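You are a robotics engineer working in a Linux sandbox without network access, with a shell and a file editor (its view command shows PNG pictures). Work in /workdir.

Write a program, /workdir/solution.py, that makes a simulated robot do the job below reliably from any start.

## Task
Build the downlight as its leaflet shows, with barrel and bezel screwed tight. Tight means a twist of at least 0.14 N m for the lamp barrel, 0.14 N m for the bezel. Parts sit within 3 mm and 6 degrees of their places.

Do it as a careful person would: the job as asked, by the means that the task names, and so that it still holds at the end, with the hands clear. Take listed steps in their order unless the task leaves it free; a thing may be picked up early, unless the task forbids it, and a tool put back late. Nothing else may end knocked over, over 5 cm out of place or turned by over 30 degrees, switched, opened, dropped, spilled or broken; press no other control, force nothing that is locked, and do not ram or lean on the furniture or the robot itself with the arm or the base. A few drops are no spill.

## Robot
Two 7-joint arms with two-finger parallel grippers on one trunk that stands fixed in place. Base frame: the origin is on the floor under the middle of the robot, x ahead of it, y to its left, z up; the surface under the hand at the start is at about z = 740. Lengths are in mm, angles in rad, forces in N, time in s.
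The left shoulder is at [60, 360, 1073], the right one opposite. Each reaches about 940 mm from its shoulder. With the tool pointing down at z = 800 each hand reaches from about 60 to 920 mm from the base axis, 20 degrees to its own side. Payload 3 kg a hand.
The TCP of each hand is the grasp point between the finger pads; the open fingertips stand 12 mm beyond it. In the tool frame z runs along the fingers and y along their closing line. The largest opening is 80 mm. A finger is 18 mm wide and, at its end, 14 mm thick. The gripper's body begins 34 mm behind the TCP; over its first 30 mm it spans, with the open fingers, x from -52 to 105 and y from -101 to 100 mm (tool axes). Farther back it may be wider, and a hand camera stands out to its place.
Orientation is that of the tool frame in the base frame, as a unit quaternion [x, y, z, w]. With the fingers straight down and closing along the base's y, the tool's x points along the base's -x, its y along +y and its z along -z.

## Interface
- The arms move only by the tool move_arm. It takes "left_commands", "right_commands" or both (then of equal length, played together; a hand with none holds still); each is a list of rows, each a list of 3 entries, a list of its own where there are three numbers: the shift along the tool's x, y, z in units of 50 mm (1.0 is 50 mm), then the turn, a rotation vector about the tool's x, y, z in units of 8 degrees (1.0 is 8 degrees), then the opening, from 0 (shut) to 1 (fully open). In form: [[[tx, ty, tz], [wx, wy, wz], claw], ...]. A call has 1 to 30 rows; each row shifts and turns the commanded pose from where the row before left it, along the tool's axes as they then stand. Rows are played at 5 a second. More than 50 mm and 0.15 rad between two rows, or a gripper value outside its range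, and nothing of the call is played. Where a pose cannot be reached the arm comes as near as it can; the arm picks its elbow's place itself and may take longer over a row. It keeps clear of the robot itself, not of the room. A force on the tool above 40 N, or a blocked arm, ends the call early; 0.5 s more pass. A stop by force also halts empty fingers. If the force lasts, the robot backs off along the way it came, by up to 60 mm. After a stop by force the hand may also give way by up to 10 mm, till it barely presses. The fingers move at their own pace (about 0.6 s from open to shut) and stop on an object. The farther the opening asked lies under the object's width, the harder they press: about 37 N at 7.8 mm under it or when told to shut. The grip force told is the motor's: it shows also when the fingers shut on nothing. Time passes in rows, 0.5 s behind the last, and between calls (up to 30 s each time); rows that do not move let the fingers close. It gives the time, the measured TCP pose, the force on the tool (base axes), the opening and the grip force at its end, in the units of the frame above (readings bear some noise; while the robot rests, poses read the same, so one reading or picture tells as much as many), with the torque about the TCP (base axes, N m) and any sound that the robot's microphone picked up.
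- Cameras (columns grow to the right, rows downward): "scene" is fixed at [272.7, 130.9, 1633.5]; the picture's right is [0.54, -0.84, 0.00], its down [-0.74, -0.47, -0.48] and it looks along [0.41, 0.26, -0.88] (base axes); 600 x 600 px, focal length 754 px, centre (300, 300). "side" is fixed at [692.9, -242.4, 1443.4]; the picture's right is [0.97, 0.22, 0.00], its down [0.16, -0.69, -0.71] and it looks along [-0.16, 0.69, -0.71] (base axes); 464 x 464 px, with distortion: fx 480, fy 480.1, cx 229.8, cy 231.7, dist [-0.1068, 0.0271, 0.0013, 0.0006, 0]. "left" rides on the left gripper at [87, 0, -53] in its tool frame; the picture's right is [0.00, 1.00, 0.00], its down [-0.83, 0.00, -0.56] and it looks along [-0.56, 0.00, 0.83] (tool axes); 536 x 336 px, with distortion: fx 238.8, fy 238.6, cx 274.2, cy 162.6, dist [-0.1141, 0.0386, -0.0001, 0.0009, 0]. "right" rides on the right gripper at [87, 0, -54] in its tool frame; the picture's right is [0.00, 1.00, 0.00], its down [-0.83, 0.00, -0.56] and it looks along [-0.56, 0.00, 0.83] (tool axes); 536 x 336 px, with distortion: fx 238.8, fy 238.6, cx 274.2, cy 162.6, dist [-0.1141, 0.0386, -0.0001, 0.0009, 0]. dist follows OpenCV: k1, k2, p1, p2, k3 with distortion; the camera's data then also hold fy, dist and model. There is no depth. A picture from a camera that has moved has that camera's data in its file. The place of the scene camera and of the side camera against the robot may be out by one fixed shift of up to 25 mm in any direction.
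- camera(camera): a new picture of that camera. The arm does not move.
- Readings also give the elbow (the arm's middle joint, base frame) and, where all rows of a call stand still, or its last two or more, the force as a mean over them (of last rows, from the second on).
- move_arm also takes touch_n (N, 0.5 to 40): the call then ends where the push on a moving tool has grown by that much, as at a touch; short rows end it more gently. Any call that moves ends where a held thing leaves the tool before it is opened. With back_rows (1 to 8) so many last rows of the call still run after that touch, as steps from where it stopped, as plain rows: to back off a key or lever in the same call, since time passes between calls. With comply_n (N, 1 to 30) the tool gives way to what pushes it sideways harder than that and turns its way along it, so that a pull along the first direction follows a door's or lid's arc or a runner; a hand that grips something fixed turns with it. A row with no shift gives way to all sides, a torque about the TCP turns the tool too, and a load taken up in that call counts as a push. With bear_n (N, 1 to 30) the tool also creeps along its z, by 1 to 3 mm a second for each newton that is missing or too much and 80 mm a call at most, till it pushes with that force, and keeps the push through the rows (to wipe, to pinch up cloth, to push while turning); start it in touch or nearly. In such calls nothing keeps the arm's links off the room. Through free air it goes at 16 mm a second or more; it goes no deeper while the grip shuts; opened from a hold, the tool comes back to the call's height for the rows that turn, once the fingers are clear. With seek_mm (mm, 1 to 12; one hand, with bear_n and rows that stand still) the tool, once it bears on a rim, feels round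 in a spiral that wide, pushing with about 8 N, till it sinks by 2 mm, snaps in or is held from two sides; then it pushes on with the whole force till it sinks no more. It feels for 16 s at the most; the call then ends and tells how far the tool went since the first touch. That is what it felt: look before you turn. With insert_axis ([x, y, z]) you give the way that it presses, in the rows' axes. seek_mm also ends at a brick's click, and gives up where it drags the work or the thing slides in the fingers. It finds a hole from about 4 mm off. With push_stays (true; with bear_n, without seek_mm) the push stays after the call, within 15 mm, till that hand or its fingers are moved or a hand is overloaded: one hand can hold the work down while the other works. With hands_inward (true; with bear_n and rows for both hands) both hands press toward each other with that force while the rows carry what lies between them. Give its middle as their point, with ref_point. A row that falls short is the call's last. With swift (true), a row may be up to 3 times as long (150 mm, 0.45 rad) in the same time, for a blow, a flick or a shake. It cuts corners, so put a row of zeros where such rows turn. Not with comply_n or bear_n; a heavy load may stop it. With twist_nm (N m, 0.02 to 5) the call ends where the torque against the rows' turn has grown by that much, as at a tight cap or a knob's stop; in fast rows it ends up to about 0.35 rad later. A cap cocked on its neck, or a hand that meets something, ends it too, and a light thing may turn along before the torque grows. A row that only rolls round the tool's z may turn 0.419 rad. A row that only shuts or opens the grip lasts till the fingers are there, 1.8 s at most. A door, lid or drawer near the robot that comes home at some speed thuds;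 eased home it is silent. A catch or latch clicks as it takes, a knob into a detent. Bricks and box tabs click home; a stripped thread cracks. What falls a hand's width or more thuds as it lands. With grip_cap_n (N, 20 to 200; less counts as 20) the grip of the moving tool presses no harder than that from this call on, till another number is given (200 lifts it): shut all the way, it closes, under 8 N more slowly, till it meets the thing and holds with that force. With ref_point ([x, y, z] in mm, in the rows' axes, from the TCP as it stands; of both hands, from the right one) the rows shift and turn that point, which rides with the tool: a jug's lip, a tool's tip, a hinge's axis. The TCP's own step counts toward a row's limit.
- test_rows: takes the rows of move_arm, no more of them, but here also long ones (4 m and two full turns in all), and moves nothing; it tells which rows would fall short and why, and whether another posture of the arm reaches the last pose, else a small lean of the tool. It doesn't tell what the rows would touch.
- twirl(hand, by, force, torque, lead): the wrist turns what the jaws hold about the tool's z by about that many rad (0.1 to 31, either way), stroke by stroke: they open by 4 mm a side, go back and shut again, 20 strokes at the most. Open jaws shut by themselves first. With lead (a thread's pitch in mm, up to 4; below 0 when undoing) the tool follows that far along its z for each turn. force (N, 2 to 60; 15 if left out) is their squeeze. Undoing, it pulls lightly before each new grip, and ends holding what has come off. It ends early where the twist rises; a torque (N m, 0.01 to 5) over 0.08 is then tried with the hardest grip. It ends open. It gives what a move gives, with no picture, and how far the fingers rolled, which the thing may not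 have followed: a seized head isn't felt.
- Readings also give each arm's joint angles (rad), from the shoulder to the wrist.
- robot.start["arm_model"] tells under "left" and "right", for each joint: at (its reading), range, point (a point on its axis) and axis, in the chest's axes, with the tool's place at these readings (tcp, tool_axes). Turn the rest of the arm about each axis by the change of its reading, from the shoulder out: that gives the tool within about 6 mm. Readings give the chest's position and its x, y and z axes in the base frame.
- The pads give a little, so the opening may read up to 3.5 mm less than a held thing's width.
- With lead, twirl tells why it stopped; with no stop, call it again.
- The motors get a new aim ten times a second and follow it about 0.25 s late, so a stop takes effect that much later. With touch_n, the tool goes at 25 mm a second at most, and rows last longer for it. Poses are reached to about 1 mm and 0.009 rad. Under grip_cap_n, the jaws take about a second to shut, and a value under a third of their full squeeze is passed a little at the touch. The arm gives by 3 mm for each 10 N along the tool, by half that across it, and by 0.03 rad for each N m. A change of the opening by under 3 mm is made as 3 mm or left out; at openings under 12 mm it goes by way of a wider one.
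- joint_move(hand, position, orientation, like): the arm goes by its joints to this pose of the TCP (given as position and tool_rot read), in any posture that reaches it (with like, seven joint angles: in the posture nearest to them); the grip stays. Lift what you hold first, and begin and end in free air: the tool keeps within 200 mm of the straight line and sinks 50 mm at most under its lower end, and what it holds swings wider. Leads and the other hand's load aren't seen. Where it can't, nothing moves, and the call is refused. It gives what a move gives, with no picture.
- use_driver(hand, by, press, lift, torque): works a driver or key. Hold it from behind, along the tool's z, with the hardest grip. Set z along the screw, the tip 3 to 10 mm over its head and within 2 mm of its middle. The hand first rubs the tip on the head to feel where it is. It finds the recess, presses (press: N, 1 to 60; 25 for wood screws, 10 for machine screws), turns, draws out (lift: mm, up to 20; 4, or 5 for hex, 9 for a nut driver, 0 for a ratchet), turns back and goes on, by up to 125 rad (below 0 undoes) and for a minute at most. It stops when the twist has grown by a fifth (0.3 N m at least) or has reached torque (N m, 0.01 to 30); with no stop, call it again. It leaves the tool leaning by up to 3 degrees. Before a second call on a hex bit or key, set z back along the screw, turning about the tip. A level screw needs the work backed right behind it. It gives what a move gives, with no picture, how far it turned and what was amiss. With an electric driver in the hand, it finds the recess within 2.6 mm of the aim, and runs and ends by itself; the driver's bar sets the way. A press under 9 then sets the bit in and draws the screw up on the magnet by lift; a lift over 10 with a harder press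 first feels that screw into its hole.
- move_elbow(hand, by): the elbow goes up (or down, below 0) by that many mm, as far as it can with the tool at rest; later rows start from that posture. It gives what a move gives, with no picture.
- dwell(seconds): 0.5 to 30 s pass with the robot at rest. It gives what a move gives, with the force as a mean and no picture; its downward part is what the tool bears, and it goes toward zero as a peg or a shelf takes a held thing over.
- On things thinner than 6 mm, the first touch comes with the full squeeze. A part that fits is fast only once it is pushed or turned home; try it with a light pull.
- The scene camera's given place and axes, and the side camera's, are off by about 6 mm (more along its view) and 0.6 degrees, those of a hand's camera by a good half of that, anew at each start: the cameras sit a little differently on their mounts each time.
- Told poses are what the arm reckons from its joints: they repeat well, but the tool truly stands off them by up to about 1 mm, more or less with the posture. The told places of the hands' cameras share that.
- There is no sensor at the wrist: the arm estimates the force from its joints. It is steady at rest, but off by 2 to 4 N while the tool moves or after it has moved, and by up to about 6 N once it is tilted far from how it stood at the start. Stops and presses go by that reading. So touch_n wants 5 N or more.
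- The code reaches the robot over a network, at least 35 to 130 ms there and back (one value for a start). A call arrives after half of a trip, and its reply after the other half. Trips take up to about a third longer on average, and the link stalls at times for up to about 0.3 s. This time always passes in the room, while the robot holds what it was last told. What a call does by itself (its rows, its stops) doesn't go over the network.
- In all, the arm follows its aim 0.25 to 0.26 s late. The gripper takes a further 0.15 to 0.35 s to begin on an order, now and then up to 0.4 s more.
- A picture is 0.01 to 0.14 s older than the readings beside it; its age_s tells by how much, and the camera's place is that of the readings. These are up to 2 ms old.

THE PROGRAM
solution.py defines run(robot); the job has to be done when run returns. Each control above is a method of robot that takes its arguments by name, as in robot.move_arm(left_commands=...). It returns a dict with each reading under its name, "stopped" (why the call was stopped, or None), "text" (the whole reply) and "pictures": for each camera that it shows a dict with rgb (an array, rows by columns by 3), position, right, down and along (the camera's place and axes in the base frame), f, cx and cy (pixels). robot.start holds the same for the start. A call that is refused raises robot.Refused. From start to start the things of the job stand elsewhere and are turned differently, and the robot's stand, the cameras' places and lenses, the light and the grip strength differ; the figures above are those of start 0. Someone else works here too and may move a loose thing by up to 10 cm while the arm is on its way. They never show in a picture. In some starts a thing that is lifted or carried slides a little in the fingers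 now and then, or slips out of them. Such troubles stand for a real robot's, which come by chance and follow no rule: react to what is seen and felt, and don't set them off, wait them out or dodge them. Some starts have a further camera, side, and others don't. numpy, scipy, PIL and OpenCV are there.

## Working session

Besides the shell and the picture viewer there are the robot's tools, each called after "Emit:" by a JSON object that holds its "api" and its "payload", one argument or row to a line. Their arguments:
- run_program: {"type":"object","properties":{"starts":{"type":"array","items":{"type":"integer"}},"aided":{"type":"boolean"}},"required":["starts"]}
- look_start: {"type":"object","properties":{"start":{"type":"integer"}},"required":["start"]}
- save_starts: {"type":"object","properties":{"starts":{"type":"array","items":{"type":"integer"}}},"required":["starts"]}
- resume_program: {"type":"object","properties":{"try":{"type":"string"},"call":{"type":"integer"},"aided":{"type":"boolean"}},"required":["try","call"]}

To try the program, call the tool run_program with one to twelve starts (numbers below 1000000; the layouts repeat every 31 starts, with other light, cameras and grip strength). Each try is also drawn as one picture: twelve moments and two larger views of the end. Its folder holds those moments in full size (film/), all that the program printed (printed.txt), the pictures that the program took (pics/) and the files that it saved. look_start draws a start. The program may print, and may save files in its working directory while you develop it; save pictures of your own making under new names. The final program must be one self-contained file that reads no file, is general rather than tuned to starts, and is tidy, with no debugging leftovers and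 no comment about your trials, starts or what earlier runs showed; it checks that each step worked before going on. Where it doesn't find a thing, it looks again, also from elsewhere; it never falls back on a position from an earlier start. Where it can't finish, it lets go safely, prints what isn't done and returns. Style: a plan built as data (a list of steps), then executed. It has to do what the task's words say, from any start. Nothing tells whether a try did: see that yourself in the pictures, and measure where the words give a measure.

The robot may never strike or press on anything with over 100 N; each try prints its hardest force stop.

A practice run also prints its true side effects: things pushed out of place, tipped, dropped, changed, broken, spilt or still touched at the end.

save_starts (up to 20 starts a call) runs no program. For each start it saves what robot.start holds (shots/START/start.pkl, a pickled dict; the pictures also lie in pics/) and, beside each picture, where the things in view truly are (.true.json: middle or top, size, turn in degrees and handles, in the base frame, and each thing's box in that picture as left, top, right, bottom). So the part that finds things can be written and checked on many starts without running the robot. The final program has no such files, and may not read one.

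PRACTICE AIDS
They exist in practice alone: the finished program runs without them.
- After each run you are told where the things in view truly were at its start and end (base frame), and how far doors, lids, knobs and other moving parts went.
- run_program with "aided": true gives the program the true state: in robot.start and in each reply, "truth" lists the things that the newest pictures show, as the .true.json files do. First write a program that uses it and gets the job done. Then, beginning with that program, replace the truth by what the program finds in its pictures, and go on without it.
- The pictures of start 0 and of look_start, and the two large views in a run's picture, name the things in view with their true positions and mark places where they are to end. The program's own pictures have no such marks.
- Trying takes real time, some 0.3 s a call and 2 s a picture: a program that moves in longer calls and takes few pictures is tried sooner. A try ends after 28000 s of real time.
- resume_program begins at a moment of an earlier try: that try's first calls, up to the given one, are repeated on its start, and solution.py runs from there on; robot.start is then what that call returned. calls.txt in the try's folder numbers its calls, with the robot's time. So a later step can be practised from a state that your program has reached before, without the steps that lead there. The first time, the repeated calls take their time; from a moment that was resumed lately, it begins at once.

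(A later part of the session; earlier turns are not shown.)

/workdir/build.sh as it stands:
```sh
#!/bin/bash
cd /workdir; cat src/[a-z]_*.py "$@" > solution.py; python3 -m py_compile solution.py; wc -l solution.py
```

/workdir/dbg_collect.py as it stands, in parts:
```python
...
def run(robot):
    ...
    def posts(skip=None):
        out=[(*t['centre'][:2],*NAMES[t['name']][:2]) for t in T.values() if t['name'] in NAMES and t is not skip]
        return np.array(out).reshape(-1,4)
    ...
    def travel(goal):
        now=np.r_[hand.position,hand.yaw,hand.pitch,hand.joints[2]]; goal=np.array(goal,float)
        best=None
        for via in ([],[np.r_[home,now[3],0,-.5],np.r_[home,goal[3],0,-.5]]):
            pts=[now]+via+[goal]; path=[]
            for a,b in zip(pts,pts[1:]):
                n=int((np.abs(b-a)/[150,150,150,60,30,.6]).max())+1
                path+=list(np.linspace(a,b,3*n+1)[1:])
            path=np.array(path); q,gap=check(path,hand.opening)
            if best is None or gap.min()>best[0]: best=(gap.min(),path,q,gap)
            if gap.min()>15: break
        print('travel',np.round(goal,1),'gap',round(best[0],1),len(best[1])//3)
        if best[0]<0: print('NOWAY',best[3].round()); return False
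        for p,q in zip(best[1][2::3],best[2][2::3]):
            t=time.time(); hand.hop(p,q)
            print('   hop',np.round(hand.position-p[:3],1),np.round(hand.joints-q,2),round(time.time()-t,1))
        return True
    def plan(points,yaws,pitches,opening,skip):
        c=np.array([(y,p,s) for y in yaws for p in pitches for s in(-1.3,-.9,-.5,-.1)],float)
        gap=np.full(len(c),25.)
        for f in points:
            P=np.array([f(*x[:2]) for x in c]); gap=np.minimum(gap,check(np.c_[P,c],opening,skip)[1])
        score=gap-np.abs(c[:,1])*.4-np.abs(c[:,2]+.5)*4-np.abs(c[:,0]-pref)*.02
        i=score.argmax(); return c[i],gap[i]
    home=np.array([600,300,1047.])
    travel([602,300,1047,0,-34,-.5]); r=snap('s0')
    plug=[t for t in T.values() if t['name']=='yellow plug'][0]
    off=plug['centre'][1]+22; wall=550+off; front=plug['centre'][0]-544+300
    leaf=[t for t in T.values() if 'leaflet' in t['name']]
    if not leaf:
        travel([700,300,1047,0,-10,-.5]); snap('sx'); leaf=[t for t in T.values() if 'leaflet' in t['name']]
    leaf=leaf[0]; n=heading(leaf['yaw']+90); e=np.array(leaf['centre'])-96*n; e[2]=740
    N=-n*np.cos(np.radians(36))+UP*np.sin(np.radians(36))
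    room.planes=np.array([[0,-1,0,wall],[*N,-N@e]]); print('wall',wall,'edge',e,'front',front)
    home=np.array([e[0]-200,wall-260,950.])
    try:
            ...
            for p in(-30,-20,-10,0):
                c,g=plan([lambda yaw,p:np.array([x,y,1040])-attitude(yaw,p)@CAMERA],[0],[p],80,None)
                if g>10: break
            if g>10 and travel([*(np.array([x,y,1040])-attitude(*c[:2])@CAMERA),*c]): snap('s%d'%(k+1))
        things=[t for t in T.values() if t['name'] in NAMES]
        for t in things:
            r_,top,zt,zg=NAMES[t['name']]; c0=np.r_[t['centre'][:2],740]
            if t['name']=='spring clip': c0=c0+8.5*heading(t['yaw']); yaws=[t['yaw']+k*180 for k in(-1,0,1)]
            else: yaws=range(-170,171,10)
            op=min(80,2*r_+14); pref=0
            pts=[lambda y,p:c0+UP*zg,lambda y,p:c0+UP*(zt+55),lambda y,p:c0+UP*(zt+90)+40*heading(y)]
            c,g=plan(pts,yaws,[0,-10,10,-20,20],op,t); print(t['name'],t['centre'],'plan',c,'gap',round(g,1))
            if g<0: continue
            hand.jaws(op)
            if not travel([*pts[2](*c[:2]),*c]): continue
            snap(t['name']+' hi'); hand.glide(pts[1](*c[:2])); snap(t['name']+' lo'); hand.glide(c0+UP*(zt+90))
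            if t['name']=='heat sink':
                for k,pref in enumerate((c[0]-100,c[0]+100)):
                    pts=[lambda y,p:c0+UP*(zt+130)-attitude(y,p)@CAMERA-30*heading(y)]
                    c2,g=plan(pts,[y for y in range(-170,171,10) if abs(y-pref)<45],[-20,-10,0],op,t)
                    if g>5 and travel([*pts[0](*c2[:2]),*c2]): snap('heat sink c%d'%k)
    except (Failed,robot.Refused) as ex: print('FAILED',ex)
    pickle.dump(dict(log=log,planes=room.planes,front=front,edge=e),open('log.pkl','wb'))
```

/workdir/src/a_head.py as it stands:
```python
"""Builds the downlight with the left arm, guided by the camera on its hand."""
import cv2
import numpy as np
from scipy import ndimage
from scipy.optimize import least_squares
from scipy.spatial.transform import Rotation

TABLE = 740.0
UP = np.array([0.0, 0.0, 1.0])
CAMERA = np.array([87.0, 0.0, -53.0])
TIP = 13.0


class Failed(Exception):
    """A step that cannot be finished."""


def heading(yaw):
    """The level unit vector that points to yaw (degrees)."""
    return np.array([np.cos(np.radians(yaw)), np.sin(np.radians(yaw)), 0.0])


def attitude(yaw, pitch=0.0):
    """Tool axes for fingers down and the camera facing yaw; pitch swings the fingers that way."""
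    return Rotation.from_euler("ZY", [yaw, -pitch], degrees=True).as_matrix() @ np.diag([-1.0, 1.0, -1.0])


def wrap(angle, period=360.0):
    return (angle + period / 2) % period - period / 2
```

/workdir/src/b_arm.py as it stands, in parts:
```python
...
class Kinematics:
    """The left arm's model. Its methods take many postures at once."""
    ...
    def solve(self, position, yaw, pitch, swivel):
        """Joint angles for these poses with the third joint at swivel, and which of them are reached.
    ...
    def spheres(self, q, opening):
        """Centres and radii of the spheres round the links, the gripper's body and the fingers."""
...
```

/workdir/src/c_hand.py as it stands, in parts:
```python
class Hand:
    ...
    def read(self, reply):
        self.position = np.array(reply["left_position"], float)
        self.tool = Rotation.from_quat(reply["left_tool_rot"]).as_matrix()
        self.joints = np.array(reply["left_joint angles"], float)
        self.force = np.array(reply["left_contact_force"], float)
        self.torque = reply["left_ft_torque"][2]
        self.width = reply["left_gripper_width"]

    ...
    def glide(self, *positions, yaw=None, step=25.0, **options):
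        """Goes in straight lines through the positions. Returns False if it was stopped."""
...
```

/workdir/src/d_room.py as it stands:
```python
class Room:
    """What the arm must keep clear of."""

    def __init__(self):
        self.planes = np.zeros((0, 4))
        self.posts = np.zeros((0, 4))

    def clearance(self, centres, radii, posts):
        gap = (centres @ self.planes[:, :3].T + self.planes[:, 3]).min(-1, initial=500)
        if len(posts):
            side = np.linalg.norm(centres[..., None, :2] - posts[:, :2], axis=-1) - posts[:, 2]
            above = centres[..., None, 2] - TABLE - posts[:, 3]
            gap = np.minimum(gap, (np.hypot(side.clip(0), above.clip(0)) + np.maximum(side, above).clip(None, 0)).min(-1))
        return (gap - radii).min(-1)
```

View /workdir/runs/019_start0/film.png

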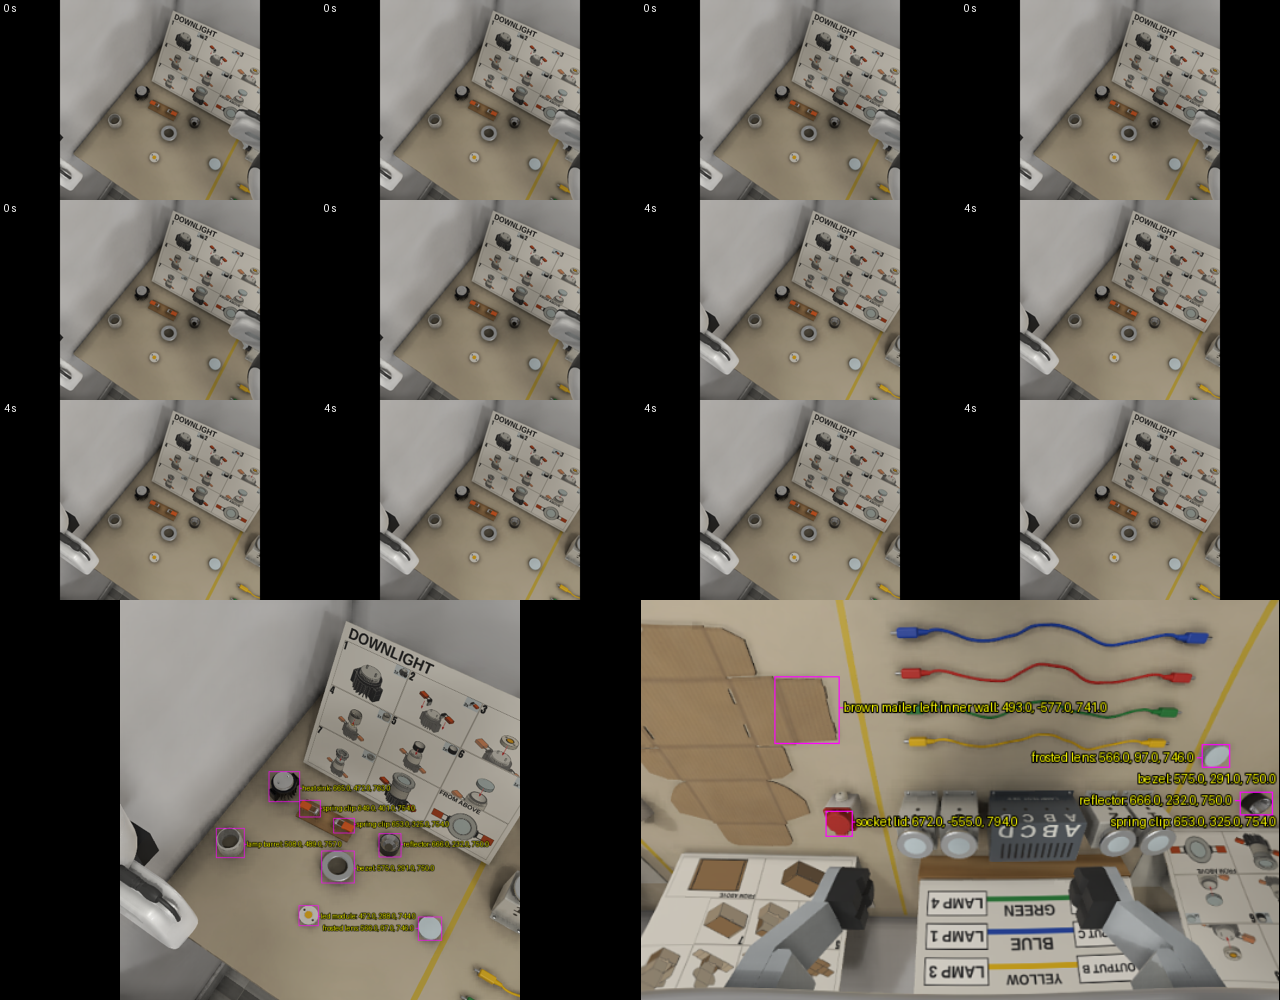

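```bash
cd /workdir; cat runs/019_start0/calls.txt | cut -c1-600; python3 -c "
import pickle
for i in range(31):
    s=pickle.load(open(f'shots/{i}/start.pkl','rb'))
    print(i,s['left_position'],s['left_joint angles'],s['left_elbow'])
"; ls runs/019_start8/pics
```

```text
1 3.0 s move_arm
2 4.2 s joint_move
0 [262.5, 407.8, 1103.0] [0.115, -1.262, -0.246, 2.864, -0.234, 1.531, 0.049] [-212.0, 412.1, 1244.8]
1 [435.8, 514.9, 1097.0] [-0.426, -0.452, 0.031, 2.464, 0.016, 1.129, -0.405] [2.9, 331.0, 1392.9]
2 [353.1, 380.0, 1042.0] [0.093, -0.826, -0.159, 2.857, -0.127, 1.107, 0.042] [-114.9, 388.9, 1347.1]
3 [328.3, 453.2, 1102.5] [-0.276, -0.899, -0.049, 2.744, -0.038, 1.299, -0.295] [-129.8, 309.9, 1334.2]
4 [369.9, 402.5, 1063.8] [-0.157, -0.759, 0.019, 2.768, 0.016, 1.134, -0.15] [-95.9, 333.9, 1359.0]
5 [429.9, 397.0, 1043.0] [-0.117, -0.515, 0.017, 2.658, 0.01, 0.997, -0.106] [-23.0, 348.9, 1389.0]
6 [393.4, 330.1, 993.7] [0.017, -0.569, 0.079, 2.834, 0.052, 0.876, 0.049] [-41.1, 355.1, 1382.9]
7 [403.4, 410.3, 1098.8] [-0.099, -0.656, -0.04, 2.613, -0.026, 1.187, -0.12] [-68.0, 351.1, 1374.2]
8 [402.7, 394.3, 1081.9] [-0.059, -0.654, -0.037, 2.655, -0.024, 1.14, -0.077] [-67.2, 355.0, 1374.0]
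9 [306.8, 468.1, 1103.0] [-0.347, -0.958, -0.052, 2.772, -0.044, 1.33, -0.367] [-140.0, 291.9, 1322.1]
10 [447.1, 404.3, 1001.9] [-0.157, -0.387, 0.044, 2.669, 0.021, 0.86, -0.129] [18.0, 350.0, 1397.1]
11 [388.6, 361.4, 1098.3] [0.023, -0.724, -0.023, 2.656, -0.016, 1.21, 0.009] [-88.1, 365.1, 1364.0]
12 [396.3, 338.0, 1012.6] [-0.012, -0.597, 0.08, 2.801, 0.056, 0.939, 0.021] [-50.0, 351.8, 1381.1]
13 [456.9, 403.2, 1013.7] [-0.157, -0.377, 0.049, 2.625, 0.023, 0.894, -0.126] [20.8, 350.0, 1396.9]
14 [343.3, 442.4, 1094.2] [-0.248, -0.852, -0.031, 2.74, -0.021, 1.253, -0.26] [-118.1, 317.7, 1343.0]
15 [274.5, 399.9, 1103.2] [0.007, -1.19, -0.141, 2.857, -0.131, 1.473, -0.033] [-202.9, 374.0, 1266.0]
16 [321.7, 423.9, 1072.1] [0.082, -0.988, -0.284, 2.84, -0.248, 1.276, -0.007] [-157.9, 401.2, 1313.0]
17 [391.1, 377.4, 1070.4] [-0.019, -0.693, -0.03, 2.71, -0.021, 1.124, -0.033] [-78.1, 360.1, 1369.0]
18 [379.1, 411.9, 1077.9] [-0.106, -0.731, -0.049, 2.714, -0.037, 1.157, -0.129] [-89.0, 347.9, 1363.0]
19 [426.7, 370.6, 1084.8] [0.012, -0.576, -0.037, 2.594, -0.023, 1.124, -0.009] [-43.0, 364.0, 1383.1]
20 [366.7, 488.0, 1056.4] [-0.407, -0.677, 0.01, 2.737, 0.007, 1.08, -0.4] [-62.0, 305.9, 1371.0]
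21 [289.5, 388.9, 1103.1] [0.093, -1.134, -0.166, 2.834, -0.148, 1.438, 0.04] [-190.0, 397.1, 1280.0]
22 [347.5, 438.7, 1103.7] [-0.213, -0.845, -0.045, 2.712, -0.035, 1.272, -0.232] [-118.0, 325.1, 1344.0]
23 [342.9, 392.4, 1049.1] [0.08, -0.874, -0.187, 2.861, -0.155, 1.154, 0.023] [-129.1, 390.1, 1337.9]
24 [351.7, 404.7, 1071.1] [0.072, -0.855, -0.204, 2.791, -0.164, 1.201, -0.003] [-124.1, 390.1, 1340.9]
25 [407.6, 483.6, 1039.7] [-0.377, -0.522, 0.035, 2.672, 0.019, 0.99, -0.358] [-18.9, 325.9, 1387.9]
26 [377.9, 419.1, 1095.4] [-0.145, -0.742, -0.033, 2.676, -0.024, 1.21, -0.161] [-91.9, 341.1, 1361.9]
27 [442.0, 380.5, 995.6] [-0.086, -0.4, 0.033, 2.698, 0.017, 0.843, -0.066] [12.9, 353.0, 1396.0]
28 [385.8, 420.0, 1090.1] [-0.18, -0.71, -0.002, 2.67, 0.0, 1.182, -0.18] [-81.0, 333.9, 1366.1]
29 [407.5, 401.8, 1002.8] [-0.162, -0.529, 0.045, 2.78, 0.03, 0.892, -0.143] [-27.0, 341.9, 1387.0]
30 [434.3, 458.2, 1040.9] [-0.293, -0.459, 0.037, 2.62, 0.019, 0.981, -0.272] [-2.9, 337.9, 1393.1]
000_left.json
000_left.png
000_right.json
000_right.png
000_scene.json
000_scene.png
000_side.json
000_side.png
005_left.json
005_left.png
```

```bash
cd /workdir; cat > t5.py <<'EOF'
exec(open('/workdir/src/a_head.py').read()+open('/workdir/src/b_arm.py').read())
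import pickle,time
np.set_printoptions(precision=2,suppress=True,linewidth=170)
s=pickle.load(open('shots/0/start.pkl','rb'));K=Kinematics(s)
now=np.r_[s['left_position'],0,0,s['left_joint angles'][2]]
for sw in(-.5,0,):
  path=np.linspace(now,[602,300,1047,0,-34,sw],10)
  q,ok=K.solve(path[:,:3],path[:,3],path[:,4],path[:,5]);c,r=K.spheres(q,80)
  print(ok,(c[:,:,1]+r).max(1),(c[:,:,1]+r).argmax(1))
for p in [(602,300,1047,0,-34),(450,300,1047,0,-20),(400,300,1047,0,0),(420,400,900,0,0),(550,400,900,0,0),(700,400,900,0,0),(700,480,764,-90,0),(500,490,764,-90,0),(400,470,764,-90,0)]:
  sw=np.arange(-1.3,1,.2);q,ok=K.solve(np.array(p[:3],float),p[3],p[4],sw);c,r=K.spheres(q,80)
  print(p,np.where(ok,(c[:,:18,1]+r[:18]).max(1),0).round())
print(sw)
EOF
python3 t5.py
```

```text
[ True  True  True  True  True  True  True  True  True  True] [532.04 550.52 555.41 549.91 536.39 516.87 493.19 467.32 441.61 419.23] [5 5 5 5 5 5 5 5 5 5]
[ True  True  True  True  True  True  True  True  True  True] [532.04 529.83 522.97 513.11 502.11 491.43 482.03 474.34 468.39 463.8 ] [5 5 5 5 5 5 5 5 5 5]
(602, 300, 1047, 0, -34) [386. 382. 375. 397. 419. 438. 456. 472. 488. 506. 524. 545.]
(450, 300, 1047, 0, -20) [  0. 615. 566. 538. 518. 502. 487. 473. 458. 441. 419. 387.]
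(400, 300, 1047, 0, 0) [  0.   0. 705. 648. 601. 560. 520. 481. 439. 393. 371. 378.]
(420, 400, 900, 0, 0) [649. 594. 562. 539. 520. 504. 490. 476. 461. 452. 452. 452.]
(550, 400, 900, 0, 0) [452. 452. 452. 459. 470. 480. 488. 495. 503. 512. 523. 539.]
(700, 400, 900, 0, 0) [452. 452. 452. 452. 452. 458. 483. 508. 532. 557. 585. 616.]
(700, 480, 764, -90, 0) [532. 532. 532. 532. 532. 532. 532. 550. 585. 618. 649. 675.]
(500, 490, 764, -90, 0) [542. 542. 542. 542. 542. 542. 542. 556. 590. 623. 658. 697.]
(400, 470, 764, -90, 0) [  0. 522. 522. 522. 522. 522. 522. 558. 588. 613. 641. 676.]
[-1.3 -1.1 -0.9 -0.7 -0.5 -0.3 -0.1  0.1  0.3  0.5  0.7  0.9]
```

View /workdir/runs/019_start8/pics/005_left.png

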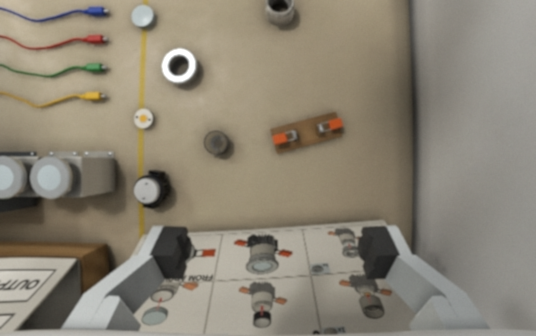

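```bash
cd /workdir; python3 - <<'EOF'
s=open('dbg_collect.py').read()
s=s.replace("for via in ([],[np.r_[home,now[3],0,-.5],np.r_[home,goal[3],0,-.5]]):","for via in [[]]+[[np.r_[home,now[3],0,sw],np.r_[home,goal[3],0,sw]] for sw in(-.5,0,.4,-.9)]:")
s=s.replace("if best[0]<0:","if best[0]<2:")
s=s.replace("    home=np.array([600,300,1047.])\n","""    home=np.array([560,300,1047.]); np.set_printoptions(suppress=True,precision=2,linewidth=200)
    c,r=kin.spheres(hand.joints[None],80); room.planes=np.array([[0,-1,0,max(530,(c[0,:,1]+r).max()+5)]])
    import glob,json
    for i in range(31):
        s=pickle.load(open(f'/workdir/shots/{i}/start.pkl','rb'))
        if np.abs(np.r_[s['left_position'],s['right_position']]-np.r_[robot.start['left_position'],robot.start['right_position']]).max()<2: lay=i
    plug=[t for f in glob.glob(f'/workdir/shots/{lay}/pics/*.true.json') for t in json.load(open(f))['things'] if 'plug' in t['name']][0]
""")
s=s.replace("    plug=[t for t in T.values() if t['name']=='yellow plug'][0]\n","")
s=s.replace("front=plug['centre'][0]-544+300","front=0")
s=s.replace("            print('   hop'","            if np.abs(hand.joints-q).max()>.1: print('   hop'")
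open('dbg_collect.py','w').write(s)
EOF
./build.sh dbg_collect.py
```

```text
285 solution.py
```

Emit:
{"api": "run_program", "payload": {
  "starts": [0,8],
  "aided": true
}}

```text
start 0: the program ran to its end; ended at 83 s after 77 calls; force stops 0; side effects: none; picture: runs/020_start0/film.png
truly, at the start (base frame, mm): heat sink middle [665.0, 472.0, 763.0], turned 162.0 degrees; led module middle [472.0, 288.0, 744.0], turned 71.0 degrees; spring clip middle [653.0, 325.0, 754.0], turned -87.0 degrees; spring clip middle [649.0, 401.0, 754.0], turned 93.0 degrees; reflector middle [666.0, 232.0, 750.0], turned 140.0 degrees; frosted lens middle [566.0, 97.0, 746.0], turned -16.0 degrees; lamp barrel middle [508.0, 489.0, 757.0], turned 157.0 degrees; bezel middle [575.0, 291.0, 750.0], turned 90.0 degrees; yellow plug middle [544.0, -22.0, 746.0], turned 90.0 degrees; green plug middle [492.0, -22.0, 746.0], turned 90.0 degrees; red plug middle [440.0, -22.0, 746.0], turned 90.0 degrees; blue plug middle [388.0, -22.0, 746.0], turned 90.0 degrees
truly, at the end (base frame, mm): heat sink middle [665.0, 472.0, 763.0], turned 162.0 degrees; led module middle [472.0, 288.0, 744.0], turned 71.0 degrees; spring clip middle [653.0, 325.0, 754.0], turned -87.0 degrees; spring clip middle [649.0, 401.0, 754.0], turned 93.0 degrees; reflector middle [666.0, 232.0, 750.0], turned 140.0 degrees; frosted lens middle [566.0, 97.0, 746.0], turned -16.0 degrees; lamp barrel middle [508.0, 489.0, 757.0], turned 157.0 degrees; bezel middle [575.0, 291.0, 750.0], turned 90.0 degrees; clip holder middle [651.0, 363.0, 748.0], turned -87.0 degrees; downlight leaflet middle [832.0, 264.0, 873.0], turned -91.0 degrees; yellow plug middle [544.0,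 -22.0, 746.0], turned 90.0 degrees; green plug middle [492.0, -22.0, 746.0], turned 90.0 degrees; red plug middle [440.0, -22.0, 746.0], turned 90.0 degrees; blue plug middle [388.0, -22.0, 746.0], turned 90.0 degrees; brown mailer left inner wall middle [493.0, -577.0, 741.0], turned to 0.0 degrees (shut 90.0, open 0.0); socket lid middle [672.0, -555.0, 794.0], turned to -0.0 degrees (shut 0.0, open 115.0)
truly, parts that move: socket lid turns from 0 (shut) to 115 (open) degrees: -0 at the start, -0 to -0 on the way, -0 at the end; brown mailer left inner wall turns from 90 (shut) to 0 (open) degrees: 0 at the start, 0 to 0 on the way, 0 at the end
travel [ 602.   300.  1047.     0.   -34.    -0.5] gap 32.5 5
wall 550.0 edge [736.01 265.68 740.  ] front 0
travel [654.9 400.  950.6   0.  -30.   -0.5] gap 48.0 1
travel [654.9 130.  950.6   0.  -30.   -0.5] gap 92.8 2
travel [454.9 130.  950.6   0.  -30.   -0.5] gap 147.6 2
travel [454.9 400.  950.6   0.  -30.   -0.5] gap 48.0 2
   hop [ 0.  -1.3  0.1] [ 0.18  0.   -0.18  0.    0.01  0.   -0.  ] 0.7
heat sink [665.0, 472.0, 763.0] plan [90.  20.  -0.5] gap 6.7
travel [665.  512.  870.   90.   20.   -0.5] gap 6.7 6
travel [701.6 428.3 857.  -50.    0.   -0.5] gap 28.1 7
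   hop [-0.5 -0.2  0.6] [-0.13 -0.    0.13  0.   -0.   -0.    0.  ] 0.6
   hop [-0.1 -0.5  0.5] [-0.14 -0.    0.14  0.    0.01  0.   -0.  ] 0.7
   hop [ 0.1 -0.7 -0.3] [-0.14 -0.    0.14  0.    0.   -0.01 -0.  ] 0.7
   hop [ 0.1 -0.2  0.5] [-0.15 -0.    0.15  0.    0.   -0.   -0.01] 0.7
led module [472.0, 288.0, 744.0] plan [ 0.   0.  -0.5] gap 7.4
travel [512.  288.  837.5   0.    0.   -0.5] gap 53.1 2
spring clip [653.0, 325.0, 754.0] plan [-87.    0.   -0.5] gap 7.2
travel [655.5 276.6 853.  -87.    0.   -0.5] gap 68.5 2
spring clip [649.0, 401.0, 754.0] plan [-87.    0.   -0.5] gap 7.2
travel [650.6 369.5 853.  -87.    0.   -0.5] gap 67.2 1
reflector [666.0, 232.0, 750.0] plan [ 0.   0.  -0.5] gap 7.4
travel [706.  232.  850.    0.    0.   -0.5] gap 60.0 2
frosted lens [566.0, 97.0, 746.0] plan [ 0.   0.  -0.5] gap 7.4
travel [606.   97.  842.    0.    0.   -0.5] gap 74.4 1
lamp barrel [508.0, 489.0, 757.0] plan [90.  20.  -0.5] gap -10.3
bezel [575.0, 291.0, 750.0] plan [ 0.   0.  -0.5] gap 7.3
travel [615.  291.  851.    0.    0.   -0.5] gap 73.9 2

start 8: the program ran to its end; ended at 77 s after 71 calls; force stops 0; side effects: none; picture: runs/020_start8/film.png
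truly, at the start (base frame, mm): heat sink middle [607.0, 96.0, 763.0], turned 169.0 degrees; led module middle [486.0, 74.0, 744.0], turned -103.0 degrees; spring clip middle [521.0, 318.0, 754.0], turned -75.0 degrees; spring clip middle [501.0, 392.0, 754.0], turned 105.0 degrees; reflector middle [529.0, 205.0, 750.0], turned -109.0 degrees; frosted lens middle [302.0, 66.0, 746.0], turned -66.0 degrees; lamp barrel middle [298.0, 309.0, 757.0], turned 128.0 degrees; bezel middle [399.0, 140.0, 750.0], turned -167.0 degrees; yellow plug middle [444.0, -22.0, 746.0], turned 90.0 degrees; green plug middle [392.0, -22.0, 746.0], turned 90.0 degrees; red plug middle [340.0, -22.0, 746.0], turned 90.0 degrees; blue plug middle [288.0, -22.0, 746.0], turned 90.0 degrees; clip holder middle [511.0, 355.0, 748.0], turned -75.0 degrees; wiring chart middle [807.0, -215.0, 933.0], turned -90.0 degrees
truly, at the end (base frame, mm): heat sink middle [607.0, 96.0, 763.0], turned 169.0 degrees; led module middle [486.0, 74.0, 744.0], turned -103.0 degrees; spring clip middle [521.0, 318.0, 754.0], turned -75.0 degrees; spring clip middle [501.0, 392.0, 754.0], turned 105.0 degrees; reflector middle [529.0, 205.0, 750.0], turned -109.0 degrees; frosted lens middle [391.0, 62.0, 746.0], turned -67.0 degrees; lamp barrel middle [298.0, 309.0, 757.0], turned 128.0 degrees; bezel middle [399.0, 140.0, 750.0], turned -167.0 degrees; green plug middle [392.0, -22.0, 746.0], turned 90.0 degrees; yellow plug middle [444.0, -22.0, 746.0], turned 90.0 degrees; red plug middle [340.0, -22.0, 746.0], turned 90.0 degrees; blue plug middle [288.0, -22.0, 746.0], turned 90.0 degrees; clip holder middle [511.0, 355.0, 748.0], turned -75.0 degrees; downlight leaflet middle [770.0, 287.0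, 873.0], turned -86.0 degrees; socket lid middle [572.0, -555.0, 794.0], turned to -0.0 degrees (shut 0.0, open 115.0); red sample socket middle [568.0, -555.0, 768.0], turned -90.0 degrees
truly, parts that move: socket lid turns from 0 (shut) to 115 (open) degrees: -0 at the start, -0 to -0 on the way, -0 at the end
travel [ 602.   300.  1047.     0.   -34.    -0.5] gap 29.3 2
wall 550.0 edge [674.23 280.3  740.  ] front 0
travel [593.1 400.  950.6   0.  -30.   -0.5] gap 48.0 1
travel [593.1 130.  950.6   0.  -30.   -0.5] gap 93.2 2
travel [393.1 130.  950.6   0.  -30.   -0.5] gap 120.2 2
travel [393.1 400.  950.6   0.  -30.   -0.5] gap 41.2 2
heat sink [607.0, 96.0, 763.0] plan [ 0.   0.  -0.5] gap 25.0
travel [647.   96.  870.    0.    0.   -0.5] gap 51.8 3
   hop [-0.3  0.2 -0.5] [-0.1  -0.    0.1   0.   -0.01 -0.    0.  ] 1.0
travel [ 597.1   39.9  857.  -100.     0.    -0.5] gap 62.1 2
travel [597.1 152.1 857.  100.    0.   -0.5] gap 57.3 4
led module [486.0, 74.0, 744.0] plan [ 0.   0.  -0.5] gap 7.4
travel [526.   74.  837.5   0.    0.   -0.5] gap 45.6 2
spring clip [521.0, 318.0, 754.0] plan [-75.    0.   -0.5] gap 7.2
travel [533.6 271.2 853.  -75.    0.   -0.5] gap 72.3 2
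spring clip [501.0, 392.0, 754.0] plan [-75.    0.   -0.5] gap 7.2
travel [509.2 361.6 853.  -75.    0.   -0.5] gap 76.9 1
reflector [529.0, 205.0, 750.0] plan [ 0.   0.  -0.5] gap 7.4
travel [569.  205.  850.    0.    0.   -0.5] gap 67.8 2
frosted lens [302.0, 66.0, 746.0] plan [ 0.   0.  -0.5] gap 7.4
travel [342.   66.  842.    0.    0.   -0.5] gap 69.3 2
lamp barrel [298.0, 309.0, 757.0] plan [ 0.   0.  -0.5] gap -100.0
bezel [399.0, 140.0, 750.0] plan [ 0.   0.  -0.5] gap 7.3
travel [439.  140.  851.    0.    0.   -0.5] gap 72.7 1
```

```bash
cd /workdir; cat > t6.py <<'EOF'
exec(open('/workdir/src/a_head.py').read()+open('/workdir/src/b_arm.py').read()+open('/workdir/src/d_room.py').read())
import pickle,time,glob,json
np.set_printoptions(precision=2,suppress=True,linewidth=200)
L=pickle.load(open('runs/020_start8/log.pkl','rb'))
for e in L['log']: print(e['label'],e['pos'],[t['centre'] for t in e['truth'] if 'lens' in t['name']])
s=pickle.load(open('shots/0/start.pkl','rb'));K=Kinematics(s)
def ev(p,wall,pitches,top):
  out=[]
  c=np.array([(y,pp,sw) for y in range(-180,181,15) for pp in pitches for sw in np.arange(-2.2,2.3,.2)])
  gap=np.full(len(c),100.)
  for z in(24,top):
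    q,ok=K.solve(np.array([*p,740+z],float),*c.T);C,r=K.spheres(q,62)
    g=wall-(C[:,:,1]+r).max(1); gap=np.minimum(gap,np.where(ok,g,-100))
  for pp in pitches:
    i=np.where(c[:,1]==pp,gap,-200).argmax(); print(p,pp,c[i],gap[i].round(1),(C[i,:,1]+r).argmax(),q[i])
ev((508,489),550,(0,10,-10,20,-20),110)
ev((298,309),550,(0,10,-10,20,-20,30,-30),110)
EOF
python3 t6.py
```

```text
s0 [ 602.   299.7 1046.9] [[302.0, 66.0, 746.0]]
s1 [593.4 399.7 951.2] [[302.0, 66.0, 746.0]]
s2 [592.5 129.  950.4] [[302.0, 66.0, 746.0]]
s3 [392.7 129.9 950.8] [[302.0, 66.0, 746.0]]
s4 [393.3 399.9 950.8] [[302.0, 66.0, 746.0]]
heat sink hi [646.9  96.4 869.7] [[302.0, 66.0, 746.0]]
heat sink lo [606.9  96.1 834.7] [[302.0, 66.0, 746.0]]
heat sink c0 [596.5  40.1 856.1] [[302.0, 66.0, 746.0]]
heat sink c1 [597.4 152.4 857.1] [[302.0, 66.0, 746.0]]
led module hi [525.7  74.2 837.3] [[302.0, 66.0, 746.0]]
led module lo [486.6  74.6 802.1] [[302.0, 66.0, 746.0]]
spring clip hi [533.  271.2 852.7] [[302.0, 66.0, 746.0]]
spring clip lo [523.5 309.4 817.7] [[302.0, 66.0, 746.0]]
spring clip hi [509.3 361.9 852.7] [[302.0, 66.0, 746.0]]
spring clip lo [498.5 400.4 818.1] [[302.0, 66.0, 746.0]]
reflector hi [569.2 205.1 849.5] [[302.0, 66.0, 746.0]]
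reflector lo [529.1 204.8 815.2] [[302.0, 66.0, 746.0]]
frosted lens hi [341.8  66.8 841.3] [[302.0, 66.0, 746.0]]
frosted lens lo [301.9  65.6 807.5] [[350.0, 64.0, 746.0]]
bezel hi [439.4 140.4 850.9] [[391.0, 62.0, 746.0]]
bezel lo [398.9 140.  815.6] [[391.0, 62.0, 746.0]]
(508, 489) 0 [90.   0.  -1.2] 9.0 43 [ 1.01  0.59 -1.2   2.44  0.93  0.7   0.65]
(508, 489) 10 [90. 10. -1.] 18.8 42 [ 0.84  0.36 -1.    2.53  0.34  0.41  1.13]
(508, 489) -10 [-45.  -10.   -1.2] -19.1 50 [ 1.04  0.65 -1.2   2.41  0.72  0.73 -1.51]
(508, 489) 20 [90. 20. -1.] 29.7 42 [ 0.83  0.35 -1.    2.56 -0.16  0.35  1.58]
(508, 489) -20 [-45.  -20.    2.2] -11.3 35 [-2.37 -0.43  2.2   2.38  0.09  0.71 -1.02]
(298, 309) 0 [-180.     0.    -2.2] -100.0 0 [ 2.78  0.6  -2.2   2.96  0.97  0.59 -3.51]
(298, 309) 10 [-180.    10.    -2.2] -100.0 0 [ 2.64  0.47 -2.2   2.96  0.73  0.69 -3.43]
(298, 309) -10 [-180.   -10.    -2.2] -100.0 0 [ 2.78  0.66 -2.2   2.96  1.2   0.43 -3.57]
(298, 309) 20 [-180.    20.    -2.2] -100.0 16 [ 0.67  1.52 -2.2   2.48  1.15  2.78 -3.17]
(298, 309) -20 [-15. -20.   2.] -47.3 5 [-1.96  0.42  2.    2.95 -0.58  0.84  0.37]
(298, 309) 30 [-180.    30.     0.2] 77.1 5 [-0.03 -0.12  0.2   2.86  0.13  0.92 -3.09]
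(298, 309) -30 [-60.  -30.    0.2] 93.8 5 [ 0.19 -0.17  0.2   2.93 -0.38  0.83 -0.34]
```

```bash
cd /workdir; python3 - <<'EOF'
s=open('dbg_collect.py').read()
s=s.replace("and t is not skip]","and (skip is None or t['centre']!=skip['centre'])]")
s=s.replace("for s in(-1.3,-.9,-.5,-.1)]","for s in(-1.3,-.9,-.5,-.1,.3)]")
s=s.replace("lambda y,p:c0+UP*(zt+55),lambda y,p:c0+UP*(zt+90)+40*heading(y)]","lambda y,p:c0+UP*(zt+45),lambda y,p:c0+UP*(zt+105)]")
s=s.replace("[0,-10,10,-20,20],op,t)","[0,-10,10,-20,20,-30,30],op,t)").replace("range(-170,171,10)\n","range(-165,171,15)\n")
s=s.replace("hand.glide(c0+UP*(zt+90))","hand.glide(c0+UP*(zt+105))")
s=s.replace("[-20,-10,0],op,t)","[-20],op,t)")
s=s.replace("        print('travel'","        if best[0]<15: print('travel'")
open('dbg_collect.py','w').write(s)
EOF
./build.sh dbg_collect.py
```

```text
285 solution.py
```

Emit:
{"api": "run_program", "payload": {
  "starts": [0,1,2,3],
  "aided": true
}}

```text
start 0: the program ran to its end; ended at 92 s after 84 calls; force stops 0; side effects: none; picture: runs/021_start0/film.png
truly, at the start (base frame, mm): heat sink middle [665.0, 472.0, 763.0], turned 162.0 degrees; led module middle [472.0, 288.0, 744.0], turned 71.0 degrees; spring clip middle [653.0, 325.0, 754.0], turned -87.0 degrees; spring clip middle [649.0, 401.0, 754.0], turned 93.0 degrees; reflector middle [666.0, 232.0, 750.0], turned 140.0 degrees; frosted lens middle [566.0, 97.0, 746.0], turned -16.0 degrees; lamp barrel middle [508.0, 489.0, 757.0], turned 157.0 degrees; bezel middle [575.0, 291.0, 750.0], turned 90.0 degrees; yellow plug middle [544.0, -22.0, 746.0], turned 90.0 degrees; green plug middle [492.0, -22.0, 746.0], turned 90.0 degrees; red plug middle [440.0, -22.0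, 746.0], turned 90.0 degrees; blue plug middle [388.0, -22.0, 746.0], turned 90.0 degrees
truly, at the end (base frame, mm): heat sink middle [665.0, 472.0, 763.0], turned 162.0 degrees; led module middle [472.0, 288.0, 744.0], turned 71.0 degrees; spring clip middle [653.0, 325.0, 754.0], turned -87.0 degrees; spring clip middle [649.0, 401.0, 754.0], turned 93.0 degrees; reflector middle [666.0, 232.0, 750.0], turned 140.0 degrees; frosted lens middle [566.0, 97.0, 746.0], turned -16.0 degrees; lamp barrel middle [508.0, 489.0, 757.0], turned 157.0 degrees; bezel middle [575.0, 291.0, 750.0], turned 90.0 degrees; clip holder middle [651.0, 363.0, 748.0], turned -87.0 degrees; downlight leaflet middle [832.0, 264.0, 873.0], turned -91.0 degrees; yellow plug middle [544.0, -22.0, 746.0], turned 90.0 degrees; green plug middle [492.0, -22.0, 746.0], turned 90.0 degrees; red plug middle [440.0, -22.0, 746.0], turned 90.0 degrees; blue plug middle [388.0, -22.0, 746.0], turned 90.0 degrees; brown mailer left inner wall middle [493.0, -577.0, 741.0], turned to 0.0 degrees (shut 90.0, open 0.0); socket lid middle [672.0, -555.0, 794.0], turned to -0.0 degrees (shut 0.0, open 115.0)
truly, parts that move: socket lid turns from 0 (shut) to 115 (open) degrees: -0 at the start, -0 to -0 on the way, -0 at the end; brown mailer left inner wall turns from 90 (shut) to 0 (open) degrees: 0 at the start, 0 to 0 on the way, 0 at the end
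wall 550.0 edge [736.01 265.68 740.  ] front 0
   hop [0.4 0.4 0.3] [ 0.17  0.01 -0.17 -0.01  0.01  0.   -0.01] 0.6
heat sink [665.0, 472.0, 763.0] plan [60.  10.  -0.5] gap 18.7
   hop [0.4 0.1 0.3] [-0.11  0.    0.11 -0.    0.   -0.   -0.01] 0.7
led module [472.0, 288.0, 744.0] plan [ 0.   0.  -0.5] gap 25.0
spring clip [653.0, 325.0, 754.0] plan [-87.    0.   -0.5] gap 16.1
spring clip [649.0, 401.0, 754.0] plan [-87.    0.   -0.5] gap 17.8
reflector [666.0, 232.0, 750.0] plan [ 0.   0.  -0.5] gap 25.0
frosted lens [566.0, 97.0, 746.0] plan [ 0.   0.  -0.5] gap 25.0
lamp barrel [508.0, 489.0, 757.0] plan [90.  20.  -0.5] gap 25.0
bezel [575.0, 291.0, 750.0] plan [ 0.   0.  -0.5] gap 25.0

start 1: the program ran to its end; ended at 93 s after 79 calls; force stops 0; side effects: none; picture: runs/021_start1/film.png
truly, at the start (base frame, mm): heat sink middle [562.0, 192.0, 763.0], turned -54.0 degrees; led module middle [585.0, 308.0, 744.0], turned -151.0 degrees; spring clip middle [750.0, 499.0, 754.0], turned -63.0 degrees; spring clip middle [715.0, 567.0, 754.0], turned 117.0 degrees; reflector middle [519.0, 330.0, 750.0], turned 87.0 degrees; frosted lens middle [775.0, 352.0, 746.0], turned -76.0 degrees; lamp barrel middle [634.0, 445.0, 757.0], turned -132.0 degrees; bezel middle [781.0, 256.0, 750.0], turned -163.0 degrees; blue plug middle [538.0, 78.0, 746.0], turned 90.0 degrees; red plug middle [590.0, 78.0, 746.0], turned 90.0 degrees; green plug middle [642.0, 78.0, 746.0], turned 90.0 degrees; yellow plug middle [694.0, 78.0, 746.0], turned 90.0 degrees
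truly, at the end (base frame, mm): heat sink middle [562.0, 192.0, 763.0], turned -54.0 degrees; led module middle [585.0, 308.0, 744.0], turned -151.0 degrees; spring clip middle [750.0, 499.0, 754.0], turned -63.0 degrees; spring clip middle [715.0, 567.0, 754.0], turned 117.0 degrees; reflector middle [519.0, 330.0, 750.0], turned 87.0 degrees; frosted lens middle [775.0, 352.0, 746.0], turned -76.0 degrees; lamp barrel middle [634.0, 445.0, 757.0], turned -132.0 degrees; bezel middle [781.0, 256.0, 750.0], turned -163.0 degrees; yellow plug middle [694.0, 78.0, 746.0], turned 90.0 degrees; downlight leaflet middle [1006.0, 375.0, 873.0], turned -83.0 degrees; green plug middle [642.0, 78.0, 746.0], turned 90.0 degrees; red plug middle [590.0, 78.0, 746.0], turned 90.0 degrees; clip holder middle [732.0, 533.0, 748.0], turned -63.0 degrees; blue plug middle [538.0, 78.0, 746.0], turned 90.0 degrees; brown mailer left inner wall middle [643.0, -477.0, 741.0], turned to 0.0 degrees (shut 90.0, open 0.0); brown mailer left front ear middle [556.0, -566.0, 741.0], turned to -0.0 degrees (shut 90.0, open 0.0)
truly, parts that move: brown mailer left inner wall turns from 90 (shut) to 0 (open) degrees: 0 at the start, 0 to 0 on the way, 0 at the end; brown mailer left wall top turns from 90 (shut) to 0 (open) degrees: 0 at the start, 0 to 0 on the way, 0 at the end; brown mailer left front ear turns from 90 (shut) to 0 (open) degrees: -0 at the start, -0 to -0 on the way, -0 at the end
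wall 650.0 edge [910.72 363.3  740.  ] front 0
heat sink [562.0, 192.0, 763.0] plan [ 0.   0.  -0.5] gap 25.0
led module [585.0, 308.0, 744.0] plan [-60.    0.   -0.5] gap 24.1
spring clip [750.0, 499.0, 754.0] plan [-63.    0.   -0.5] gap 25.0
spring clip [715.0, 567.0, 754.0] plan [117.   10.   -0.5] gap 20.3
reflector [519.0, 330.0, 750.0] plan [-15.    0.   -0.5] gap 25.0
frosted lens [775.0, 352.0, 746.0] plan [-30.    0.   -0.5] gap 25.0
lamp barrel [634.0, 445.0, 757.0] plan [ 0.   0.  -0.5] gap 25.0
bezel [781.0, 256.0, 750.0] plan [ 0.   0.  -0.5] gap 25.0

start 2: the program ran to its end; ended at 94 s after 81 calls; force stops 0; side effects: none; picture: runs/021_start2/film.png
truly, at the start (base frame, mm): heat sink middle [634.0, 307.0, 763.0], turned -150.0 degrees; led module middle [641.0, 227.0, 744.0], turned 75.0 degrees; spring clip middle [778.0, 339.0, 754.0], turned -57.0 degrees; spring clip middle [737.0, 404.0, 754.0], turned 123.0 degrees; reflector middle [607.0, 58.0, 750.0], turned 119.0 degrees; frosted lens middle [735.0, 175.0, 746.0], turned -84.0 degrees; lamp barrel middle [492.0, 272.0, 757.0], turned 101.0 degrees; bezel middle [708.0, 77.0, 750.0], turned 153.0 degrees; red plug middle [540.0, -22.0, 746.0], turned 90.0 degrees; green plug middle [592.0, -22.0, 746.0], turned 90.0 degrees; blue plug middle [488.0, -22.0, 746.0], turned 90.0 degrees; yellow plug middle [644.0, -22.0, 746.0], turned 90.0 degrees
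truly, at the end (base frame, mm): heat sink middle [634.0, 307.0, 763.0], turned -150.0 degrees; led module middle [641.0, 227.0, 744.0], turned 75.0 degrees; spring clip middle [778.0, 339.0, 754.0], turned -57.0 degrees; spring clip middle [737.0, 404.0, 754.0], turned 123.0 degrees; reflector middle [607.0, 58.0, 750.0], turned 119.0 degrees; frosted lens middle [735.0, 175.0, 746.0], turned -84.0 degrees; lamp barrel middle [492.0, 272.0, 757.0], turned 101.0 degrees; bezel middle [708.0, 77.0, 750.0], turned 153.0 degrees; yellow plug middle [644.0, -22.0, 746.0], turned 90.0 degrees; green plug middle [592.0, -22.0, 746.0], turned 90.0 degrees; red plug middle [540.0, -22.0, 746.0], turned 90.0 degrees; blue plug middle [488.0, -22.0, 746.0], turned 90.0 degrees; downlight leaflet middle [960.0, 279.0, 873.0], turned -89.0 degrees; clip holder middle [757.0, 372.0, 748.0], turned -57.0 degrees; wiring chart middle [1007.0, -215.0, 933.0], turned -90.0 degrees
wall 550.0 edge [864.01 277.32 740.  ] front 0
heat sink [634.0, 307.0, 763.0] plan [-45.    0.   -0.5] gap 25.0
led module [641.0, 227.0, 744.0] plan [-60.  -10.   -0.5] gap 25.0
spring clip [778.0, 339.0, 754.0] plan [-57.    0.   -0.5] gap 25.0
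spring clip [737.0, 404.0, 754.0] plan [-57.    0.   -0.5] gap 18.7
reflector [607.0, 58.0, 750.0] plan [ 0.   0.  -0.5] gap 25.0
frosted lens [735.0, 175.0, 746.0] plan [ 0.   0.  -0.5] gap 24.8
lamp barrel [492.0, 272.0, 757.0] plan [ 0.   0.  -0.5] gap 25.0
bezel [708.0, 77.0, 750.0] plan [ 0.   0.  -0.5] gap 25.0

start 3: the program ran to its end; ended at 96 s after 84 calls; force stops 0; side effects: none; picture: runs/021_start3/film.png
truly, at the start (base frame, mm): heat sink middle [501.0, 361.0, 763.0], turned 11.0 degrees; led module middle [420.0, 363.0, 744.0], turned 168.0 degrees; spring clip middle [597.0, 288.0, 754.0], turned -87.0 degrees; spring clip middle [593.0, 365.0, 754.0], turned 93.0 degrees; reflector middle [450.0, 197.0, 750.0], turned -122.0 degrees; frosted lens middle [470.0, 515.0, 746.0], turned 8.0 degrees; lamp barrel middle [602.0, 479.0, 757.0], turned 57.0 degrees; bezel middle [698.0, 318.0, 750.0], turned -75.0 degrees; green plug middle [542.0, 28.0, 746.0], turned 90.0 degrees; red plug middle [490.0, 28.0, 746.0], turned 90.0 degrees; yellow plug middle [594.0, 28.0, 746.0], turned 90.0 degrees; blue plug middle [438.0, 28.0, 746.0], turned 90.0 degrees; clip holder middle [595.0, 326.0, 748.0], turned -87.0 degrees
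truly, at the end (base frame, mm): heat sink middle [501.0, 361.0, 763.0], turned 11.0 degrees; led module middle [420.0, 363.0, 744.0], turned 168.0 degrees; spring clip middle [597.0, 288.0, 754.0], turned -87.0 degrees; spring clip middle [593.0, 365.0, 754.0], turned 93.0 degrees; reflector middle [450.0, 197.0, 750.0], turned -122.0 degrees; frosted lens middle [470.0, 515.0, 746.0], turned 8.0 degrees; lamp barrel middle [602.0, 479.0, 757.0], turned 57.0 degrees; bezel middle [698.0, 318.0, 750.0], turned -75.0 degrees; clip holder middle [595.0, 326.0, 748.0], turned -87.0 degrees; downlight leaflet middle [926.0, 334.0, 873.0], turned -74.0 degrees; yellow plug middle [594.0, 28.0, 746.0], turned 90.0 degrees; green plug middle [542.0, 28.0, 746.0], turned 90.0 degrees; red plug middle [490.0, 28.0, 746.0], turned 90.0 degrees; blue plug middle [438.0, 28.0, 746.0], turned 90.0 degrees; brown mailer left inner wall middle [543.0, -527.0, 741.0], turned to 0.0 degrees (shut 90.0, open 0.0); brown mailer left wall top middle [543.0, -564.0, 741.0], turned to 0.0 degrees (shut 90.0, open 0.0)
truly, parts that move: brown mailer left inner wall turns from 90 (shut) to 0 (open) degrees: 0 at the start, 0 to 0 on the way, 0 at the end; brown mailer left wall top turns from 90 (shut) to 0 (open) degrees: 0 at the start, 0 to 0 on the way, 0 at the end
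wall 600.0 edge [833.72 307.54 740.  ] front 0
heat sink [501.0, 361.0, 763.0] plan [ 0.   0.  -0.5] gap 25.0
   hop [-0.  -0.2 -0.2] [-0.11 -0.01  0.1   0.   -0.03 -0.    0.02] 0.7
led module [420.0, 363.0, 744.0] plan [30.  10.  -0.5] gap 22.1
   hop [ 0.4  0.  -0.2] [ 0.12 -0.   -0.12 -0.   -0.02  0.    0.01] 0.7
spring clip [597.0, 288.0, 754.0] plan [-87.    0.   -0.5] gap 25.0
spring clip [593.0, 365.0, 754.0] plan [-87.    0.   -0.5] gap 11.7
reflector [450.0, 197.0, 750.0] plan [ 0.   0.  -0.5] gap 25.0
frosted lens [470.0, 515.0, 746.0] plan [75.   0.  -0.5] gap 23.8
   hop [-0.1  0.1 -0.3] [ 0.14  0.   -0.14 -0.    0.    0.   -0.  ] 0.5
lamp barrel [602.0, 479.0, 757.0] plan [-45.    0.   -0.5] gap 25.0
bezel [698.0, 318.0, 750.0] plan [ 0.   0.  -0.5] gap 25.0
```

```bash
cd /workdir; sed -i '1a _f=open("out.txt","w")\nimport builtins\ndef print(*a): builtins.print(*a,file=_f,flush=True)' dbg_collect.py; ./build.sh dbg_collect.py
```

```text
288 solution.py
```

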